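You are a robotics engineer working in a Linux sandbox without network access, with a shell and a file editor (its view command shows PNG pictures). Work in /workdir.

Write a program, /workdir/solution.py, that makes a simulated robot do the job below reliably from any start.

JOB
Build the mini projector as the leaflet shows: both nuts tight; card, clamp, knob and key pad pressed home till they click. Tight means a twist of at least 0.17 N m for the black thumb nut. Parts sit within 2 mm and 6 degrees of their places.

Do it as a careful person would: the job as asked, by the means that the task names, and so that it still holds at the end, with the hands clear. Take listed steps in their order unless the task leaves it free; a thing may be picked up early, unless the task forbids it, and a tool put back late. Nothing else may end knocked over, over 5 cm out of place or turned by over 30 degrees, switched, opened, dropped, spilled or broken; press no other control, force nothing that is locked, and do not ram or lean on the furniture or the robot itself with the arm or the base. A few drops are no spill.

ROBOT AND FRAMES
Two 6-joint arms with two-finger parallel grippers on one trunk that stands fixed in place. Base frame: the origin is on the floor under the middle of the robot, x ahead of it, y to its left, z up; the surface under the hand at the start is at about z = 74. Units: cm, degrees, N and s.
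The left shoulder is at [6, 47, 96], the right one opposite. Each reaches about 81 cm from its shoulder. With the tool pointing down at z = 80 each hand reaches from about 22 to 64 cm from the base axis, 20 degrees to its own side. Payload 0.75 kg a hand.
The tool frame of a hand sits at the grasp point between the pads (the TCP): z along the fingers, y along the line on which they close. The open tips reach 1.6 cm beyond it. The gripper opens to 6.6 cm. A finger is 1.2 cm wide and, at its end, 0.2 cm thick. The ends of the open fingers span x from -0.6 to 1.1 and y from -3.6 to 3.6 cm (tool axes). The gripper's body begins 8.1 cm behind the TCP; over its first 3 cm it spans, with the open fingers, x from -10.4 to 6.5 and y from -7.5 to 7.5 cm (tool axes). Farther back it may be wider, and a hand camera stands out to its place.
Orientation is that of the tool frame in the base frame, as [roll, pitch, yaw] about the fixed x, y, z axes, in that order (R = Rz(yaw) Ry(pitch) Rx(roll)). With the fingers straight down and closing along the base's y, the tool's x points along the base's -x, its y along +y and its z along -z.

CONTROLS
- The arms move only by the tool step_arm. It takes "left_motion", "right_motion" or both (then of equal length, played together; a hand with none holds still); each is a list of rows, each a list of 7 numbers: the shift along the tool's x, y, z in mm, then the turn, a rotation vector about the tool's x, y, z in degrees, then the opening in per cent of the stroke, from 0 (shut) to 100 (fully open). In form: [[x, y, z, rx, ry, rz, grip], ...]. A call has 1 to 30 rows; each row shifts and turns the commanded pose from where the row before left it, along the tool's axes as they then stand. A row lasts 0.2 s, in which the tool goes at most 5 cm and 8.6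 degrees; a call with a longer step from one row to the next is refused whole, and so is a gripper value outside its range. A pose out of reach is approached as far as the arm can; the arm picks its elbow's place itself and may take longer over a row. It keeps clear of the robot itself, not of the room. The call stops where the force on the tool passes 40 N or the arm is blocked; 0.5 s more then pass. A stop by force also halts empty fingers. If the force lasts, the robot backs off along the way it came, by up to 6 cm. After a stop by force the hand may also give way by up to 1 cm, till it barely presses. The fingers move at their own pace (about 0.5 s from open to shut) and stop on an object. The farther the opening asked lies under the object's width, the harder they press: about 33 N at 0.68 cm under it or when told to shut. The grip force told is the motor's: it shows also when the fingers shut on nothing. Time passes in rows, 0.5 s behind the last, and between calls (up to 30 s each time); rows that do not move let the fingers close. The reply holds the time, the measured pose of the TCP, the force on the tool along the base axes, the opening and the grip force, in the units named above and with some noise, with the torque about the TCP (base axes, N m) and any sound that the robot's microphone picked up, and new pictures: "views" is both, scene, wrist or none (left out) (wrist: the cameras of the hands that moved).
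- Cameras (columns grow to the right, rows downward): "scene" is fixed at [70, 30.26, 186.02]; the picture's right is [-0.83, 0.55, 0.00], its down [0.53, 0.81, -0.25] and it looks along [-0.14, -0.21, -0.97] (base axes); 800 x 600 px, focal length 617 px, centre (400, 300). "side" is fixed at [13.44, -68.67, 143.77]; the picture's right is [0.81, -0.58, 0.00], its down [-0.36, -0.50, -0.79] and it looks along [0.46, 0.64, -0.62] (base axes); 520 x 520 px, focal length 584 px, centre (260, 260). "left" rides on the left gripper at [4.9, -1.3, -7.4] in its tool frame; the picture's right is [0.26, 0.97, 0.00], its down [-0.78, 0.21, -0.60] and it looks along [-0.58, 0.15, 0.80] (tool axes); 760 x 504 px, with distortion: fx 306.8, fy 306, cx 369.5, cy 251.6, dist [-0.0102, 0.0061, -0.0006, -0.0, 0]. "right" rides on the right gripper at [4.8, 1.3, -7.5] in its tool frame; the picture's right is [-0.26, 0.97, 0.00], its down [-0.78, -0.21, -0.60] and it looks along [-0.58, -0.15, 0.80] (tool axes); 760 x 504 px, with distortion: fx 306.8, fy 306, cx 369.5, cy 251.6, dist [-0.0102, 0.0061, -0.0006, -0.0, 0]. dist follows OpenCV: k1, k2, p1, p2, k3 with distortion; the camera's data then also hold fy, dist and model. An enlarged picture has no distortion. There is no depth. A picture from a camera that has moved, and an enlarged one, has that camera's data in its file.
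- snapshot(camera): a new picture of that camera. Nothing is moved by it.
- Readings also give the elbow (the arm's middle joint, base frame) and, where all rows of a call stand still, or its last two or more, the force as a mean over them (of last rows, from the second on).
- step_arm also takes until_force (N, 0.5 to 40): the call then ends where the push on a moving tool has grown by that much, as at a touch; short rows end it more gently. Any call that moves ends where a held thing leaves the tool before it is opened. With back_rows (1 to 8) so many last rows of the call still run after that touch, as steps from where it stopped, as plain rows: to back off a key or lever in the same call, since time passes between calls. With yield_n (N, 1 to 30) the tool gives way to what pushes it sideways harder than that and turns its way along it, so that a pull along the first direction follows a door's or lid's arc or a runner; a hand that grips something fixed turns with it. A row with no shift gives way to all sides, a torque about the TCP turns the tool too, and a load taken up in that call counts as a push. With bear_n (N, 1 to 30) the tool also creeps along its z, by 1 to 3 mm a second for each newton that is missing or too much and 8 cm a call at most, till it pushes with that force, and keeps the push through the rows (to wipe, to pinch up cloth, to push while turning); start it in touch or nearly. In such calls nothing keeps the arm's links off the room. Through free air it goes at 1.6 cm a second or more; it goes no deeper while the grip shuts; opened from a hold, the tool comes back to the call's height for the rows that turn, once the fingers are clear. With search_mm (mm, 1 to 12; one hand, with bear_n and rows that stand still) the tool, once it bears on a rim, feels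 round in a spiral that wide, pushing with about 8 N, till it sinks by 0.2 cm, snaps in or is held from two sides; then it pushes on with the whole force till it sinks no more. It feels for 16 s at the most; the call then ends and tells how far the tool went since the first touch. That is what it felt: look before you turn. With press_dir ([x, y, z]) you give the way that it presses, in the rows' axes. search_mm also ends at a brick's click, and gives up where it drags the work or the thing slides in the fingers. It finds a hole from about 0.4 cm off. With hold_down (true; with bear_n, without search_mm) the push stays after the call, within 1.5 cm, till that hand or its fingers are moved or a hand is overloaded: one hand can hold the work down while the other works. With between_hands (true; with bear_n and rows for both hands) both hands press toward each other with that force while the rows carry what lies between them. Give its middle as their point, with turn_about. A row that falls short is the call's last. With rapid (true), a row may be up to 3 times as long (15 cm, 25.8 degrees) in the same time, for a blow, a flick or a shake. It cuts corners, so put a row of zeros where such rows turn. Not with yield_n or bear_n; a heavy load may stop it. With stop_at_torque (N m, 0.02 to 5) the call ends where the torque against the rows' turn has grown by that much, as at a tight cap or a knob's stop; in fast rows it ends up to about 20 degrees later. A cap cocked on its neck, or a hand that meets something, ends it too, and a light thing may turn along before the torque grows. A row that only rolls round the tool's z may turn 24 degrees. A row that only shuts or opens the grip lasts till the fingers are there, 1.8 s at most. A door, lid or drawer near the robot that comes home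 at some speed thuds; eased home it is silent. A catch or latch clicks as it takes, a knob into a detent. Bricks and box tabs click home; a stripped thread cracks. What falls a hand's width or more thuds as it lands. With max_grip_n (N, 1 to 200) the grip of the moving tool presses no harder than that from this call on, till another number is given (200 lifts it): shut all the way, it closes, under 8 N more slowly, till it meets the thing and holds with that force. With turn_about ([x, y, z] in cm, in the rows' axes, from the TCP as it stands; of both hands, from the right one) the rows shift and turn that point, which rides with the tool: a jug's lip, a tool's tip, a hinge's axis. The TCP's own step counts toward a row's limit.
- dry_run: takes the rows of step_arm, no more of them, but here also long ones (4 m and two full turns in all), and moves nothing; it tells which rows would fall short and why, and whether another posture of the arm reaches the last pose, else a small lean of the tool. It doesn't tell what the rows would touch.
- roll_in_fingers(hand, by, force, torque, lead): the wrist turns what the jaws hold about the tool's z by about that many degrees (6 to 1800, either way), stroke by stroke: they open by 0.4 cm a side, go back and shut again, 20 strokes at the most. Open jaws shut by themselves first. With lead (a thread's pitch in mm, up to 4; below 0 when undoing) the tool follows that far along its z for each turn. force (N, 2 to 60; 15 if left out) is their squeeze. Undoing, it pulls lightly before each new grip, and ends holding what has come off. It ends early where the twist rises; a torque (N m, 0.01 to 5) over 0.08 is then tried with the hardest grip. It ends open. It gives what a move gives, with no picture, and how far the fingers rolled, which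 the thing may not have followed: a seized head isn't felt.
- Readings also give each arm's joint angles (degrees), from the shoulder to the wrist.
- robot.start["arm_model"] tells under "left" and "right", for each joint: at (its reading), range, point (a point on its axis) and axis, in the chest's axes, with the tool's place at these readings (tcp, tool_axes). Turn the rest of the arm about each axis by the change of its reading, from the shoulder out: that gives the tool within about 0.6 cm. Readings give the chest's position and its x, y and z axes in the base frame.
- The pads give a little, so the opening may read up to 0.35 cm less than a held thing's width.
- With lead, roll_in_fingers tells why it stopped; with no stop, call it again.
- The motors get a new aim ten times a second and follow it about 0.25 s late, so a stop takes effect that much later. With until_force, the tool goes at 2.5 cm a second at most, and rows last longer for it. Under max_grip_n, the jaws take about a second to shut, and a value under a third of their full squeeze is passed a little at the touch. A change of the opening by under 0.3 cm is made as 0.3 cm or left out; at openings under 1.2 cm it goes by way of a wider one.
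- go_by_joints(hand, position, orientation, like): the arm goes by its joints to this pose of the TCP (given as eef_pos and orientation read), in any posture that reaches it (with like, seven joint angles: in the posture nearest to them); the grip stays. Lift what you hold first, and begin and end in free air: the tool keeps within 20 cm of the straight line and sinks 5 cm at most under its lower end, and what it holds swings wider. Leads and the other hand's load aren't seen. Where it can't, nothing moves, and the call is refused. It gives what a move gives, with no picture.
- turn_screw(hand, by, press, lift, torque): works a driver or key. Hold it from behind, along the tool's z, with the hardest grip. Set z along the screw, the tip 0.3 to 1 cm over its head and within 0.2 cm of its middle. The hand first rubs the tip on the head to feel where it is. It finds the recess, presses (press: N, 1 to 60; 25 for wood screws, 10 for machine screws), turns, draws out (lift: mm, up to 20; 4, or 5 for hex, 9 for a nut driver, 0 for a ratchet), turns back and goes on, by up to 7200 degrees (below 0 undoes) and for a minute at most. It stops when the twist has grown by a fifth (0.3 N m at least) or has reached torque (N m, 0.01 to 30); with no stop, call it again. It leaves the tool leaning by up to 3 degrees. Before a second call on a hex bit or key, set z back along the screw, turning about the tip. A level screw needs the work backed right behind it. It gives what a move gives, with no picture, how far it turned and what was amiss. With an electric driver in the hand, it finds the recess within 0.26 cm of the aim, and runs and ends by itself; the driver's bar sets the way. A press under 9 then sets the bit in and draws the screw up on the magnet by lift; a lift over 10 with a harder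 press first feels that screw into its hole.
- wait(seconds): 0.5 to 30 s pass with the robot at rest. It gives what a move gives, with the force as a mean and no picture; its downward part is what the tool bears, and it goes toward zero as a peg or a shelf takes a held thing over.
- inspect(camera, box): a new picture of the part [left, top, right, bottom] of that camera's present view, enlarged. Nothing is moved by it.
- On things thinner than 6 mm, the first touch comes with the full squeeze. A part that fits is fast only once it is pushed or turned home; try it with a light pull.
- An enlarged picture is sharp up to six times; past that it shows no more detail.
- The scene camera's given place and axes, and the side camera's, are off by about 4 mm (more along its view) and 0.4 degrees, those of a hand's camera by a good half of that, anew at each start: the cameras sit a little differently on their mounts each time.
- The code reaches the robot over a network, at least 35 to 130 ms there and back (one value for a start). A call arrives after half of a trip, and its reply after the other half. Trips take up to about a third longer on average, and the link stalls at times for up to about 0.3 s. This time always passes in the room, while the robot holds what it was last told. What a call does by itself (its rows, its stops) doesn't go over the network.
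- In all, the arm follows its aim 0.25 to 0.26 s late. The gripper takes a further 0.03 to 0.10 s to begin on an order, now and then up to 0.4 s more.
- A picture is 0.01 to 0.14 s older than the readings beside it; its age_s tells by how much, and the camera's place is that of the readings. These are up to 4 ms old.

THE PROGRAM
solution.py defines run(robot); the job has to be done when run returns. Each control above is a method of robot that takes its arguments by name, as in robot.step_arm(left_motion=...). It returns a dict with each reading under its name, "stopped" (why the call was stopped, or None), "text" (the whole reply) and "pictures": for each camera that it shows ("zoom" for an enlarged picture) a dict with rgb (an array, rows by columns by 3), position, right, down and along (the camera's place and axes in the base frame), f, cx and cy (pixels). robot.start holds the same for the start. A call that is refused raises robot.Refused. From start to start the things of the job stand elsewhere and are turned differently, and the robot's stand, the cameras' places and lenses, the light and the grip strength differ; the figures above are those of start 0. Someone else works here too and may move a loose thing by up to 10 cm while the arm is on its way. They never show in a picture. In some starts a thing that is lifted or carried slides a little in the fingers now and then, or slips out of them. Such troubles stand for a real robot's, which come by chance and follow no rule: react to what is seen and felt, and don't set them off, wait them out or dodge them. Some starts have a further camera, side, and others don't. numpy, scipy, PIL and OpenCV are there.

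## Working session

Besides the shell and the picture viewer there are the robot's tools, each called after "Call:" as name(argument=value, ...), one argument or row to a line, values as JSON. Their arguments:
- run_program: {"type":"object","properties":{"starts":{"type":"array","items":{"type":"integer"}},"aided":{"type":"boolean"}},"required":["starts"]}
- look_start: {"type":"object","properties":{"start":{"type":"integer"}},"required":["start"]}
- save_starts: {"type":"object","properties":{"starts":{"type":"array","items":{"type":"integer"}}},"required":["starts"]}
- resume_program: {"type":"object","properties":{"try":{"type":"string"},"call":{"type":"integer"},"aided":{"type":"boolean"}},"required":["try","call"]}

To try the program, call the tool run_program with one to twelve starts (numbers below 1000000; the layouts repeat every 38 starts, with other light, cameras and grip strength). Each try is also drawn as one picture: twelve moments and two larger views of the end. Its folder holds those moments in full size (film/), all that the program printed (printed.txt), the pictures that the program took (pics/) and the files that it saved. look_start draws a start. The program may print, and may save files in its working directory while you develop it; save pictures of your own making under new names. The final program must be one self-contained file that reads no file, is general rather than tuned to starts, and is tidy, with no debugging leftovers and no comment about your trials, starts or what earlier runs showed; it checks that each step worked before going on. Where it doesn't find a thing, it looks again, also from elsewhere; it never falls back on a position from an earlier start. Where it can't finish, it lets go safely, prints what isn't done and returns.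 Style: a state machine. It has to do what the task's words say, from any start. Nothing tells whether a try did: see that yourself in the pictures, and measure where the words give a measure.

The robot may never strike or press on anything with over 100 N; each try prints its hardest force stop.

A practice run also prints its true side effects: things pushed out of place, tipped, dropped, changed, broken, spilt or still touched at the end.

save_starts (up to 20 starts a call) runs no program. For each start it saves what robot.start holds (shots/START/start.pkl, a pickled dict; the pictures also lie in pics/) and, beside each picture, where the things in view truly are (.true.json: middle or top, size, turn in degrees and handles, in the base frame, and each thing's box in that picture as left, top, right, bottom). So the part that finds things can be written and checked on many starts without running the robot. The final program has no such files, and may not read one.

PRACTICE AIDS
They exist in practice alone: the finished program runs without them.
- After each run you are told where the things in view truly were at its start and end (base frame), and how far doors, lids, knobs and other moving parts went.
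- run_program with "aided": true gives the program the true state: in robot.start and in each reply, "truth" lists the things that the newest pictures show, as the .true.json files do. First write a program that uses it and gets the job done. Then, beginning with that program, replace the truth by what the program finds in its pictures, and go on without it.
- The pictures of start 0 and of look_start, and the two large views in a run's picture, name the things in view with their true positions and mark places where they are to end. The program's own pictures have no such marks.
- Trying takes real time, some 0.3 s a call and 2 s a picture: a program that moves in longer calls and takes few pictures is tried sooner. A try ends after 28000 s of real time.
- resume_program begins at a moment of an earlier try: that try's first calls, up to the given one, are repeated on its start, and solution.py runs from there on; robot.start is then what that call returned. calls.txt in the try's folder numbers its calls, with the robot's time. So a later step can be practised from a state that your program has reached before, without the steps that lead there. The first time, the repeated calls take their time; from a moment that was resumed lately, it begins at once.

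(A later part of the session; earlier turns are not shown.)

Call:
run_program(
  starts=[29,30,31,32,33,34,35,36,37,13,23,27],
  aided=true,
)

```text
start 29: the program ran to its end; ended at 1198 s after 774 calls; force stops 0; side effects: none; picture: runs/033_start29/film.png
truly, at the start (base frame, cm): projector chassis middle [49.5, -3.9, 77.5], turned -156.0 degrees; finned lamp block middle [35.1, 25.2, 76.2], turned -156.0 degrees; reflector funnel middle [41.1, 30.4, 76.2], turned 6.0 degrees; grooved lens plate middle [53.0, 26.6, 76.8], turned -104.0 degrees; orange heat filter middle [51.1, 18.8, 76.8], turned -104.0 degrees; blue picture panel middle [54.0, 30.5, 76.8], turned -104.0 degrees; grooved lens plate middle [50.1, 15.0, 76.8], turned -104.0 degrees; green framed mirror middle [52.1, 22.7, 76.8], turned -104.0 degrees; cooling fan middle [42.4, 41.4, 76.0], turned 4.0 degrees; green main board middle [25.7, 5.3, 75.0], turned -69.0 degrees; speaker middle [33.8, -0.7, 75.1], turned 80.0 degrees; projector lens middle [34.8, -44.8, 75.8], turned -68.0 degrees; white projector cover middle [48.0, -32.4, 77.4], turned -89.0 degrees; red driver card middle [33.4, 16.7, 75.8], turned -91.0 degrees; yellow lens clamp middle [22.3, -19.7, 76.4], turned -83.0 degrees; black thumb nut middle [33.7, -33.3, 74.6], turned -62.0 degrees
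truly, at the end (base frame, cm): projector chassis middle [32.3, -3.5, 77.5], turned -57.0 degrees; finned lamp block middle [30.2, 4.3, 77.0], turned -58.0 degrees; reflector funnel middle [31.8, 1.8, 77.0], turned -57.0 degrees; grooved lens plate middle [33.0, -0.2, 77.0], turned -57.0 degrees; orange heat filter middle [33.8, -1.3, 77.0], turned 123.0 degrees; blue picture panel middle [34.5, -2.5, 77.0], turned 123.0 degrees; grooved lens plate middle [35.3, -3.7, 77.0], turned -57.0 degrees; green framed mirror middle [37.5, -7.0, 77.0], turned 168.0 degrees; cooling fan middle [26.0, 0.3, 76.8], turned -57.0 degrees; green main board middle [27.8, -2.9, 76.3], turned -57.0 degrees; speaker middle [30.1, -6.5, 75.9], turned -57.0 degrees; projector lens middle [31.5, -10.9, 77.4], turned -58.0 degrees; white projector cover middle [32.3, -3.6, 79.0], turned -57.0 degrees; red driver card middle [28.5, -2.0, 76.8], turned -58.0 degrees; yellow lens clamp middle [33.7, -9.5, 77.2], turned -57.0 degrees; black thumb nut middle [41.0, -7.7, 80.6], turned -127.0 degrees

start 30: the program ran to its end; ended at 1251 s after 772 calls; force stops 0; side effects: none; picture: runs/033_start30/film.png
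truly, at the start (base frame, cm): projector chassis middle [43.4, -0.3, 77.5], turned -92.0 degrees; finned lamp block middle [52.4, 14.0, 76.2], turned 89.0 degrees; reflector funnel middle [31.1, -0.3, 76.2], turned 137.0 degrees; grooved lens plate middle [50.5, 35.2, 76.8], turned -79.0 degrees; orange heat filter middle [52.0, 27.3, 76.8], turned -79.0 degrees; blue picture panel middle [49.8, 39.1, 76.8], turned -79.0 degrees; grooved lens plate middle [52.7, 23.4, 76.8], turned -79.0 degrees; green framed mirror middle [51.3, 31.3, 76.8], turned -79.0 degrees; cooling fan middle [61.5, 7.1, 76.0], turned 50.0 degrees; green main board middle [62.0, 26.0, 75.0], turned -70.0 degrees; speaker middle [67.9, 34.8, 75.1], turned 151.0 degrees; projector lens middle [57.3, -4.7, 75.8], turned -85.0 degrees; white projector cover middle [54.9, -23.4, 77.4], turned -95.0 degrees; red driver card middle [32.3, 15.7, 75.8], turned -52.0 degrees; yellow lens clamp middle [55.4, 4.5, 74.6], turned 40.0 degrees; black thumb nut middle [37.8, -25.6, 74.6], turned 148.0 degrees
truly, at the end (base frame, cm): projector chassis middle [35.9, 3.4, 77.5], turned 3.0 degrees; finned lamp block middle [28.1, 5.3, 77.0], turned 3.0 degrees; reflector funnel middle [31.0, 5.5, 77.0], turned 3.0 degrees; grooved lens plate middle [33.4, 5.7, 77.0], turned 3.0 degrees; orange heat filter middle [34.7, 5.7, 77.0], turned 3.0 degrees; blue picture panel middle [36.1, 5.8, 77.0], turned 3.0 degrees; grooved lens plate middle [37.6, 5.9, 77.0], turned -177.0 degrees; green framed mirror middle [41.5, 6.1, 77.0], turned 48.0 degrees; cooling fan middle [29.5, -0.3, 76.8], turned 3.0 degrees; green main board middle [33.2, -0.3, 76.3], turned 3.0 degrees; speaker middle [37.4, 0.0, 75.9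], turned -177.0 degrees; projector lens middle [41.9, -1.0, 77.4], turned 3.0 degrees; white projector cover middle [35.9, 3.4, 79.0], turned 3.0 degrees; red driver card middle [32.7, 0.8, 76.8], turned 2.0 degrees; black thumb nut middle [43.9, 8.9, 80.6], turned -79.0 degrees; black thumb nut middle [27.8, -2.1, 80.6], turned -169.0 degrees

start 31: the program ran to its end; ended at 1538 s after 785 calls; force stops 0; side effects: none; picture: runs/033_start31/film.png
truly, at the start (base frame, cm): projector chassis middle [36.0, 14.3, 77.5], turned 175.0 degrees; finned lamp block middle [30.5, 44.3, 76.2], turned 50.0 degrees; reflector funnel middle [63.8, 41.7, 76.2], turned -163.0 degrees; grooved lens plate middle [47.5, 44.3, 76.8], turned -88.0 degrees; orange heat filter middle [47.8, 36.3, 76.8], turned -88.0 degrees; blue picture panel middle [47.4, 48.3, 76.8], turned -88.0 degrees; grooved lens plate middle [48.0, 32.3, 76.8], turned -88.0 degrees; green framed mirror middle [47.7, 40.3, 76.8], turned -88.0 degrees; cooling fan middle [23.9, 35.2, 76.0], turned -119.0 degrees; green main board middle [59.6, 52.0, 75.0], turned -6.0 degrees; speaker middle [51.5, 19.8, 75.1], turned 14.0 degrees; projector lens middle [53.7, -2.5, 75.8], turned 165.0 degrees; white projector cover middle [62.0, -22.2, 77.4], turned -105.0 degrees; red driver card middle [26.7, 28.0, 75.8], turned -94.0 degrees; yellow lens clamp middle [36.0, -34.5, 74.6], turned -76.0 degrees; black thumb nut middle [42.9, -20.8, 74.6], turned 42.0 degrees
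truly, at the end (base frame, cm): projector chassis middle [33.1, 6.9, 77.5], turned -164.0 degrees; finned lamp block middle [41.1, 6.7, 77.0], turned -164.0 degrees; reflector funnel middle [38.3, 5.9, 77.0], turned -165.0 degrees; grooved lens plate middle [36.0, 5.3, 77.0], turned -164.0 degrees; orange heat filter middle [34.7, 4.9, 77.0], turned -164.0 degrees; blue picture panel middle [47.0, 48.3, 77.4], turned -87.0 degrees; grooved lens plate middle [32.0, 4.1, 77.0], turned -164.0 degrees; green framed mirror middle [47.6, 40.3, 76.8], turned -88.0 degrees; cooling fan middle [23.9, 35.2, 76.0], turned -119.0 degrees; green main board middle [34.9, 11.1, 76.3], turned -164.0 degrees; speaker middle [30.9, 10.0, 75.9], turned -165.0 degrees; projector lens middle [53.7, -2.5, 75.8], turned 165.0 degrees; white projector cover middle [62.0, -22.2, 77.4], turned -105.0 degrees; red driver card middle [35.6, 10.1, 76.8], turned -165.0 degrees; yellow lens clamp middle [36.0, -34.5, 74.6], turned -76.0 degrees; black thumb nut middle [42.9, -20.8, 74.6], turned 42.0 degrees

start 32: the program ran to its end; ended at 1116 s after 720 calls; force stops 0; side effects: none; picture: runs/033_start32/film.png
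truly, at the start (base frame, cm): projector chassis middle [46.0, 14.6, 77.5], turned -91.0 degrees; finned lamp block middle [39.5, 51.3, 76.2], turned 25.0 degrees; reflector funnel middle [30.1, 43.5, 76.2], turned -108.0 degrees; grooved lens plate middle [52.0, 47.6, 76.8], turned -88.0 degrees; orange heat filter middle [52.2, 39.6, 76.8], turned -88.0 degrees; blue picture panel middle [51.8, 51.6, 76.8], turned -88.0 degrees; grooved lens plate middle [52.3, 35.6, 76.8], turned -88.0 degrees; green framed mirror middle [52.1, 43.6, 76.8], turned -88.0 degrees; cooling fan middle [62.1, 19.9, 76.0], turned 122.0 degrees; green main board middle [43.3, 36.8, 75.0], turned 121.0 degrees; speaker middle [48.6, 61.4, 75.1], turned 25.0 degrees; projector lens middle [32.0, 18.1, 75.8], turned -149.0 degrees; white projector cover middle [65.4, -20.8, 77.4], turned 80.0 degrees; red driver card middle [33.9, 28.8, 75.8], turned -88.0 degrees; yellow lens clamp middle [38.1, -19.6, 74.6], turned 44.0 degrees; black thumb nut middle [55.7, 8.4, 74.6], turned 124.0 degrees
truly, at the end (base frame, cm): projector chassis middle [33.8, 7.5, 77.5], turned -160.0 degrees; finned lamp block middle [41.8, 7.9, 77.0], turned -160.0 degrees; reflector funnel middle [39.0, 6.9, 77.0], turned -160.0 degrees; grooved lens plate middle [36.8, 6.1, 77.0], turned -160.0 degrees; orange heat filter middle [35.5, 5.6, 77.0], turned -160.0 degrees; blue picture panel middle [34.2, 5.1, 77.0], turned -160.0 degrees; grooved lens plate middle [32.9, 4.6, 77.0], turned -160.0 degrees; green framed mirror middle [29.2, 3.2, 77.0], turned -115.0 degrees; cooling fan middle [38.8, 12.9, 76.8], turned -160.0 degrees; green main board middle [35.2, 11.8, 76.3], turned -160.0 degrees; speaker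 middle [31.3, 10.3, 75.9], turned -160.0 degrees; projector lens middle [26.7, 9.9, 77.4], turned -160.0 degrees; white projector cover middle [33.7, 7.6, 79.0], turned -160.0 degrees; red driver card middle [36.0, 10.9, 76.8], turned -160.0 degrees; yellow lens clamp middle [27.6, 7.4, 77.2], turned 21.0 degrees; black thumb nut middle [39.9, 15.1, 80.6], turned 22.0 degrees

start 33: the program ran to its end; ended at 1235 s after 776 calls; force stops 0; side effects: none; picture: runs/033_start33/film.png
truly, at the start (base frame, cm): projector chassis middle [44.6, 18.8, 77.5], turned -90.0 degrees; finned lamp block middle [36.8, 44.4, 76.2], turned -17.0 degrees; reflector funnel middle [57.4, 24.3, 76.2], turned -9.0 degrees; grooved lens plate middle [53.6, 52.8, 76.8], turned -92.0 degrees; orange heat filter middle [53.4, 44.8, 76.8], turned -92.0 degrees; blue picture panel middle [53.8, 56.8, 76.8], turned -92.0 degrees; grooved lens plate middle [53.3, 40.8, 76.8], turned -92.0 degrees; green framed mirror middle [53.5, 48.8, 76.8], turned -92.0 degrees; cooling fan middle [59.9, 14.7, 76.0], turned 172.0 degrees; green main board middle [61.8, 43.4, 75.0], turned -85.0 degrees; speaker middle [45.0, 59.6, 75.1], turned -165.0 degrees; projector lens middle [42.2, -28.3, 75.8], turned -40.0 degrees; white projector cover middle [60.0, -21.4, 77.4], turned -163.0 degrees; red driver card middle [40.8, 33.3, 75.8], turned -104.0 degrees; yellow lens clamp middle [29.7, 27.0, 74.6], turned -34.0 degrees; black thumb nut middle [30.9, -9.3, 74.6], turned 93.0 degrees
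truly, at the end (base frame, cm): projector chassis middle [34.2, 13.8, 77.5], turned -71.0 degrees; finned lamp block middle [33.9, 21.8, 77.0], turned -71.0 degrees; reflector funnel middle [34.9, 19.1, 77.0], turned -71.0 degrees; grooved lens plate middle [35.6, 16.9, 77.0], turned -70.0 degrees; orange heat filter middle [36.1, 15.5, 77.0], turned -71.0 degrees; blue picture panel middle [36.6, 14.2, 77.0], turned -71.0 degrees; grooved lens plate middle [37.0, 12.9, 77.0], turned -71.0 degrees; green framed mirror middle [38.4, 9.1, 77.0], turned -26.0 degrees; cooling fan middle [28.9, 19.0, 76.8], turned -71.0 degrees; green main board middle [29.9, 15.4, 76.3], turned -71.0 degrees; speaker middle [31.3, 11.4, 75.9], turned 109.0 degrees; projector lens middle [31.7, 6.8, 77.4], turned -71.0 degrees; white projector cover middle [34.1, 13.8, 79.0], turned -71.0 degrees; red driver card middle [30.8, 16.1, 76.8], turned 109.0 degrees; yellow lens clamp middle [34.1, 7.6, 77.2], turned -71.0 degrees; black thumb nut middle [26.7, 20.1, 80.6], turned 47.0 degrees

start 34: the program ran to its end; ended at 1148 s after 760 calls; force stops 0; side effects: none; picture: runs/033_start34/film.png
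truly, at the start (base frame, cm): projector chassis middle [48.6, 5.5, 77.5], turned 24.0 degrees; finned lamp block middle [57.6, 45.5, 76.2], turned 114.0 degrees; reflector funnel middle [56.1, 36.5, 76.2], turned -39.0 degrees; grooved lens plate middle [45.3, 35.3, 76.8], turned -105.0 degrees; orange heat filter middle [43.3, 27.5, 76.8], turned -105.0 degrees; blue picture panel middle [46.4, 39.1, 76.8], turned -105.0 degrees; grooved lens plate middle [42.2, 23.7, 76.8], turned -105.0 degrees; green framed mirror middle [44.3, 31.4, 76.8], turned -105.0 degrees; cooling fan middle [31.2, 41.2, 76.0], turned -69.0 degrees; green main board middle [32.1, 11.8, 75.0], turned 77.0 degrees; speaker middle [29.0, 29.0, 75.1], turned -158.0 degrees; projector lens middle [47.2, -10.3, 75.8], turned -163.0 degrees; white projector cover middle [45.6, -34.4, 77.4], turned 93.0 degrees; red driver card middle [28.0, 19.9, 75.8], turned -92.0 degrees; yellow lens clamp middle [30.3, -0.4, 74.6], turned 57.0 degrees; black thumb nut middle [36.0, -44.7, 74.6], turned 177.0 degrees
truly, at the end (base frame, cm): projector chassis middle [33.9, 5.2, 77.5], turned -93.0 degrees; finned lamp block middle [36.7, 12.8, 77.0], turned -93.0 degrees; reflector funnel middle [36.5, 9.9, 77.0], turned -93.0 degrees; grooved lens plate middle [36.4, 7.5, 77.0], turned -93.0 degrees; orange heat filter middle [36.4, 6.1, 77.0], turned -93.0 degrees; blue picture panel middle [36.3, 4.7, 77.0], turned -93.0 degrees; grooved lens plate middle [36.2, 3.3, 77.0], turned -93.0 degrees; green framed mirror middle [36.1, -0.7, 77.0], turned 132.0 degrees; cooling fan middle [30.9, 12.0, 76.8], turned -92.0 degrees; green main board middle [30.6, 8.2, 76.3], turned -93.0 degrees; speaker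 middle [30.4, 4.1, 75.9], turned 87.0 degrees; projector lens middle [29.0, -0.3, 77.4], turned -94.0 degrees; white projector cover middle [33.9, 5.3, 79.0], turned -93.0 degrees; red driver card middle [31.7, 8.6, 76.8], turned 87.0 degrees; yellow lens clamp middle [31.6, -0.5, 77.2], turned 88.0 degrees; black thumb nut middle [38.5, -3.3, 80.6], turned -126.0 degrees

start 35: the program ran to its end; ended at 1174 s after 743 calls; force stops 0; side effects: none; picture: runs/033_start35/film.png
truly, at the start (base frame, cm): projector chassis middle [47.2, 1.9, 77.5], turned -178.0 degrees; finned lamp block middle [67.6, 17.5, 76.2], turned 88.0 degrees; reflector funnel middle [34.5, 32.8, 76.2], turned -39.0 degrees; grooved lens plate middle [49.1, 30.8, 76.8], turned -92.0 degrees; orange heat filter middle [48.9, 22.8, 76.8], turned -92.0 degrees; blue picture panel middle [49.2, 34.8, 76.8], turned -92.0 degrees; grooved lens plate middle [48.8, 18.8, 76.8], turned -92.0 degrees; green framed mirror middle [49.0, 26.8, 76.8], turned -92.0 degrees; cooling fan middle [33.2, 14.7, 76.0], turned 128.0 degrees; green main board middle [23.7, 4.0, 75.0], turned 54.0 degrees; speaker middle [30.2, 24.1, 75.1], turned -113.0 degrees; projector lens middle [24.0, -4.3, 75.8], turned 161.0 degrees; white projector cover middle [52.9, -32.9, 77.4], turned -99.0 degrees; red driver card middle [24.2, 14.2, 75.8], turned -61.0 degrees; yellow lens clamp middle [31.5, -0.6, 74.6], turned -120.0 degrees; black thumb nut middle [36.0, -9.3, 74.6], turned 65.0 degrees
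truly, at the end (base frame, cm): projector chassis middle [34.0, 3.7, 77.5], turned -132.0 degrees; finned lamp block middle [41.0, 7.8, 77.0], turned -132.0 degrees; reflector funnel middle [39.0, 5.6, 77.0], turned -132.0 degrees; grooved lens plate middle [37.4, 3.9, 77.0], turned -132.0 degrees; orange heat filter middle [36.5, 2.9, 77.0], turned 48.0 degrees; blue picture panel middle [35.5, 1.8, 77.0], turned 48.0 degrees; grooved lens plate middle [34.6, 0.8, 77.0], turned 48.0 degrees; green framed mirror middle [31.9, -2.2, 77.0], turned 93.0 degrees; cooling fan middle [36.0, 10.8, 76.8], turned -132.0 degrees; green main board middle [33.4, 8.2, 76.3], turned -132.0 degrees; speaker middle [30.6, 5.1, 75.9], turned -132.0 degrees; projector lens middle [26.7, 2.6, 77.4], turned -132.0 degrees; white projector cover middle [34.0, 3.7, 79.0], turned -132.0 degrees; yellow lens clamp middle [28.6, 0.8, 77.2], turned -132.0 degrees; black thumb nut middle [32.2, -5.8, 80.6], turned 35.0 degrees; black thumb nut middle [35.9, 13.3, 80.6], turned 175.0 degrees

start 36: the program ran to its end; ended at 1067 s after 727 calls; force stops 0; side effects: none; picture: runs/033_start36/film.png
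truly, at the start (base frame, cm): projector chassis middle [49.5, -1.1, 77.5], turned -111.0 degrees; finned lamp block middle [27.1, 0.0, 76.2], turned -180.0 degrees; reflector funnel middle [63.8, 14.4, 76.2], turned -11.0 degrees; grooved lens plate middle [52.2, 35.2, 76.8], turned -96.0 degrees; orange heat filter middle [51.4, 27.3, 76.8], turned -96.0 degrees; blue picture panel middle [52.6, 39.2, 76.8], turned -96.0 degrees; grooved lens plate middle [51.0, 23.3, 76.8], turned -96.0 degrees; green framed mirror middle [51.8, 31.3, 76.8], turned -96.0 degrees; cooling fan middle [33.2, 32.4, 76.0], turned -75.0 degrees; green main board middle [39.5, 21.4, 75.0], turned 71.0 degrees; speaker middle [63.3, 20.7, 75.1], turned -83.0 degrees; projector lens middle [52.7, -19.0, 75.8], turned 21.0 degrees; white projector cover middle [64.8, -38.3, 77.4], turned 174.0 degrees; red driver card middle [30.8, 16.2, 75.8], turned -53.0 degrees; yellow lens clamp middle [62.4, -22.1, 74.6], turned -55.0 degrees; black thumb nut middle [37.9, -32.3, 74.6], turned 48.0 degrees
truly, at the end (base frame, cm): projector chassis middle [34.1, 2.0, 77.5], turned -94.0 degrees; finned lamp block middle [37.0, 9.5, 77.0], turned -94.0 degrees; reflector funnel middle [36.8, 6.5, 77.0], turned -94.0 degrees; grooved lens plate middle [36.6, 4.2, 77.0], turned -94.0 degrees; orange heat filter middle [36.6, 2.8, 77.0], turned -94.0 degrees; blue picture panel middle [36.4, 1.4, 77.0], turned 86.0 degrees; grooved lens plate middle [36.4, 0.0, 77.0], turned 86.0 degrees; green framed mirror middle [36.1, -4.0, 77.0], turned 131.0 degrees; cooling fan middle [31.3, 8.8, 76.8], turned -94.0 degrees; green main board middle [30.8, 5.1, 76.3], turned -94.0 degrees; speaker middle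 [30.5, 0.9, 75.9], turned -94.0 degrees; projector lens middle [29.0, -3.4, 77.4], turned -94.0 degrees; white projector cover middle [34.0, 2.0, 79.0], turned -94.0 degrees; red driver card middle [31.9, 5.4, 76.8], turned 85.0 degrees; yellow lens clamp middle [31.6, -3.6, 77.2], turned -94.0 degrees; black thumb nut middle [38.5, -6.6, 80.6], turned 43.0 degrees

start 37: the program ran to its end; ended at 1093 s after 683 calls; force stops 0; side effects: none; picture: runs/033_start37/film.png
truly, at the start (base frame, cm): projector chassis middle [28.7, 11.0, 77.5], turned 84.0 degrees; finned lamp block middle [26.4, 52.1, 76.2], turned -115.0 degrees; reflector funnel middle [48.8, 1.9, 76.2], turned 176.0 degrees; grooved lens plate middle [43.2, 42.1, 76.8], turned -75.0 degrees; orange heat filter middle [45.3, 34.4, 76.8], turned -75.0 degrees; blue picture panel middle [42.2, 46.0, 76.8], turned -75.0 degrees; grooved lens plate middle [46.3, 30.5, 76.8], turned -75.0 degrees; green framed mirror middle [44.2, 38.3, 76.8], turned -75.0 degrees; cooling fan middle [41.8, 19.7, 76.0], turned 16.0 degrees; green main board middle [49.1, 13.8, 75.0], turned -134.0 degrees; speaker middle [24.5, 38.2, 75.1], turned 33.0 degrees; projector lens middle [25.5, -9.7, 75.8], turned 130.0 degrees; white projector cover middle [49.8, -17.9, 77.4], turned -107.0 degrees; red driver card middle [24.3, 27.5, 75.8], turned -75.0 degrees; yellow lens clamp middle [25.3, -22.4, 74.6], turned -28.0 degrees; black thumb nut middle [42.7, 8.0, 74.6], turned 84.0 degrees
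truly, at the end (base frame, cm): projector chassis middle [30.4, 9.4, 77.5], turned -109.0 degrees; finned lamp block middle [35.2, 15.9, 77.0], turned -109.0 degrees; reflector funnel middle [34.3, 13.1, 77.0], turned -109.0 degrees; grooved lens plate middle [33.5, 10.9, 77.0], turned -109.0 degrees; orange heat filter middle [33.0, 9.6, 77.0], turned -109.0 degrees; blue picture panel middle [32.6, 8.3, 77.0], turned -109.0 degrees; grooved lens plate middle [32.1, 7.0, 77.0], turned -109.0 degrees; green framed mirror middle [30.8, 3.1, 77.0], turned -64.0 degrees; cooling fan middle [29.5, 16.7, 76.8], turned -109.0 degrees; green main board middle [28.1, 13.3, 76.3], turned -109.0 degrees; speaker middle [26.7, 9.3, 75.9], turned -109.0 degrees; projector lens middle [24.1, 5.4, 77.4], turned -109.0 degrees; white projector cover middle [30.4, 9.5, 79.0], turned -109.0 degrees; red driver card middle [29.2, 13.3, 76.8], turned 71.0 degrees; yellow lens clamp middle [26.5, 4.7, 77.2], turned -109.0 degrees; black thumb nut middle [28.4, 19.0, 80.6], turned 46.0 degrees

start 13: the program ran to its end; ended at 746 s after 462 calls; force stops 0; side effects: none; picture: runs/033_start13/film.png
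truly, at the start (base frame, cm): projector chassis middle [51.7, -2.3, 77.5], turned -176.0 degrees; finned lamp block middle [39.8, 32.5, 76.2], turned 65.0 degrees; reflector funnel middle [40.2, 9.4, 76.2], turned 26.0 degrees; grooved lens plate middle [62.0, 33.6, 76.8], turned -79.0 degrees; orange heat filter middle [63.5, 25.7, 76.8], turned -79.0 degrees; blue picture panel middle [61.3, 37.5, 76.8], turned -79.0 degrees; grooved lens plate middle [64.3, 21.8, 76.8], turned -79.0 degrees; green framed mirror middle [62.8, 29.6, 76.8], turned -79.0 degrees; cooling fan middle [51.4, 8.3, 76.0], turned -97.0 degrees; green main board middle [66.3, 9.2, 75.0], turned -158.0 degrees; speaker middle [36.1, 41.3, 75.1], turned 13.0 degrees; projector lens middle [68.4, -8.6, 75.8], turned -72.0 degrees; white projector cover middle [61.6, -24.7, 77.4], turned -95.0 degrees; red driver card middle [44.5, 22.7, 75.8], turned -113.0 degrees; yellow lens clamp middle [36.4, -0.8, 74.6], turned 113.0 degrees; black thumb nut middle [50.4, -27.1, 74.6], turned 99.0 degrees
truly, at the end (base frame, cm): projector chassis middle [36.1, -0.5, 77.5], turned -91.0 degrees; finned lamp block middle [38.6, 7.2, 77.0], turned -91.0 degrees; reflector funnel middle [38.5, 4.2, 77.0], turned -91.0 degrees; grooved lens plate middle [38.6, 1.9, 77.0], turned -91.0 degrees; orange heat filter middle [38.5, 0.5, 77.0], turned -91.0 degrees; blue picture panel middle [38.5, -0.9, 77.0], turned -91.0 degrees; grooved lens plate middle [38.5, -2.3, 77.0], turned -91.0 degrees; green framed mirror middle [38.4, -6.3, 77.0], turned -46.0 degrees; cooling fan middle [32.9, 6.2, 76.8], turned 89.0 degrees; green main board middle [32.6, 2.5, 76.3], turned -91.0 degrees; speaker middle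 [32.5, -1.7, 75.9], turned 89.0 degrees; projector lens middle [68.0, -2.5, 75.8], turned 159.0 degrees; white projector cover middle [54.6, -40.2, 77.4], turned -150.0 degrees; red driver card middle [33.7, 2.9, 76.8], turned 89.0 degrees; yellow lens clamp middle [38.4, -20.2, 74.6], turned 31.0 degrees; black thumb nut middle [50.4, -27.1, 74.6], turned 99.0 degrees

start 23: the program ran to its end; ended at 689 s after 463 calls; force stops 0; side effects: none; picture: runs/033_start23/film.png
truly, at the start (base frame, cm): projector chassis middle [27.5, 6.3, 77.5], turned -63.0 degrees; finned lamp block middle [50.7, 21.9, 76.2], turned -33.0 degrees; reflector funnel middle [31.6, 51.8, 76.2], turned 28.0 degrees; grooved lens plate middle [39.5, 39.1, 76.8], turned -88.0 degrees; orange heat filter middle [39.8, 31.1, 76.8], turned -88.0 degrees; blue picture panel middle [39.4, 43.1, 76.8], turned -88.0 degrees; grooved lens plate middle [39.9, 27.1, 76.8], turned -88.0 degrees; green framed mirror middle [39.7, 35.1, 76.8], turned -88.0 degrees; cooling fan middle [56.0, 33.6, 76.0], turned 141.0 degrees; green main board middle [44.3, 5.0, 75.0], turned -97.0 degrees; speaker middle [47.0, 48.1, 75.1], turned 4.0 degrees; projector lens middle [23.0, -25.8, 75.8], turned -167.0 degrees; white projector cover middle [44.5, -27.7, 77.4], turned 176.0 degrees; red driver card middle [22.9, 31.4, 75.8], turned -113.0 degrees; yellow lens clamp middle [20.3, -12.7, 74.6], turned -29.0 degrees; black thumb nut middle [30.8, -23.0, 74.6], turned -40.0 degrees
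truly, at the end (base frame, cm): projector chassis middle [33.8, 4.3, 77.5], turned -105.0 degrees; finned lamp block middle [38.1, 11.1, 77.0], turned -105.0 degrees; reflector funnel middle [37.3, 8.3, 77.0], turned -106.0 degrees; grooved lens plate middle [36.7, 6.0, 77.0], turned -105.0 degrees; orange heat filter middle [36.3, 4.7, 77.0], turned -105.0 degrees; blue picture panel middle [36.0, 3.3, 77.0], turned 75.0 degrees; grooved lens plate middle [35.6, 2.0, 77.0], turned 75.0 degrees; green framed mirror middle [34.5, -1.9, 77.0], turned 120.0 degrees; cooling fan middle [32.3, 11.6, 76.8], turned -105.0 degrees; green main board middle [31.1, 8.0, 76.3], turned -106.0 degrees; speaker middle [30.0, 4.0, 75.9], turned -105.0 degrees; projector lens middle [27.7, -0.1, 77.4], turned -105.0 degrees; white projector cover middle [44.5, -27.7, 77.4], turned 176.0 degrees; red driver card middle [32.3, 8.1, 76.8], turned -107.0 degrees; yellow lens clamp middle [20.3, -12.7, 74.6], turned -29.0 degrees; black thumb nut middle [30.8, -23.0, 74.6], turned -40.0 degrees

start 27: the program ran to its end; ended at 1224 s after 773 calls; force stops 0; side effects: none; picture: runs/033_start27/film.png
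truly, at the start (base frame, cm): projector chassis middle [26.1, 10.9, 77.5], turned -106.0 degrees; finned lamp block middle [47.3, 8.8, 76.2], turned -169.0 degrees; reflector funnel middle [53.3, 24.4, 76.2], turned -179.0 degrees; grooved lens plate middle [42.2, 38.9, 76.8], turned -88.0 degrees; orange heat filter middle [42.5, 30.9, 76.8], turned -88.0 degrees; blue picture panel middle [42.1, 42.9, 76.8], turned -88.0 degrees; grooved lens plate middle [42.6, 26.9, 76.8], turned -88.0 degrees; green framed mirror middle [42.3, 34.9, 76.8], turned -88.0 degrees; cooling fan middle [35.1, 52.8, 76.0], turned -132.0 degrees; green main board middle [41.0, -4.4, 75.0], turned 74.0 degrees; speaker middle [24.3, 29.4, 75.1], turned 76.0 degrees; projector lens middle [32.7, -16.0, 75.8], turned 77.0 degrees; white projector cover middle [40.6, -29.8, 77.4], turned 90.0 degrees; red driver card middle [31.0, 32.4, 75.8], turned -117.0 degrees; yellow lens clamp middle [39.8, 13.7, 74.6], turned 152.0 degrees; black thumb nut middle [54.1, -6.0, 74.6], turned -10.0 degrees
truly, at the end (base frame, cm): projector chassis middle [33.5, 2.3, 77.5], turned 6.0 degrees; finned lamp block middle [25.6, 3.9, 77.0], turned 6.0 degrees; reflector funnel middle [28.6, 4.2, 77.0], turned 6.0 degrees; grooved lens plate middle [30.9, 4.4, 77.0], turned 6.0 degrees; orange heat filter middle [32.3, 4.6, 77.0], turned 6.0 degrees; blue picture panel middle [33.7, 4.7, 77.0], turned 6.0 degrees; grooved lens plate middle [35.1, 4.9, 77.0], turned 6.0 degrees; green framed mirror middle [39.1, 5.3, 77.0], turned 51.0 degrees; cooling fan middle [27.3, -1.7, 76.8], turned -174.0 degrees; green main board middle [31.0, -1.5, 76.3], turned 6.0 degrees; projector lens middle [39.8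, -1.7, 77.4], turned 5.0 degrees; white projector cover middle [33.5, 2.2, 79.0], turned 6.0 degrees; red driver card middle [30.5, -0.4, 76.9], turned -175.0 degrees; yellow lens clamp middle [39.5, 0.8, 77.2], turned -174.0 degrees; black thumb nut middle [25.7, -3.6, 80.6], turned 132.0 degrees; black thumb nut middle [41.2, 8.1, 80.6], turned 111.0 degrees
```

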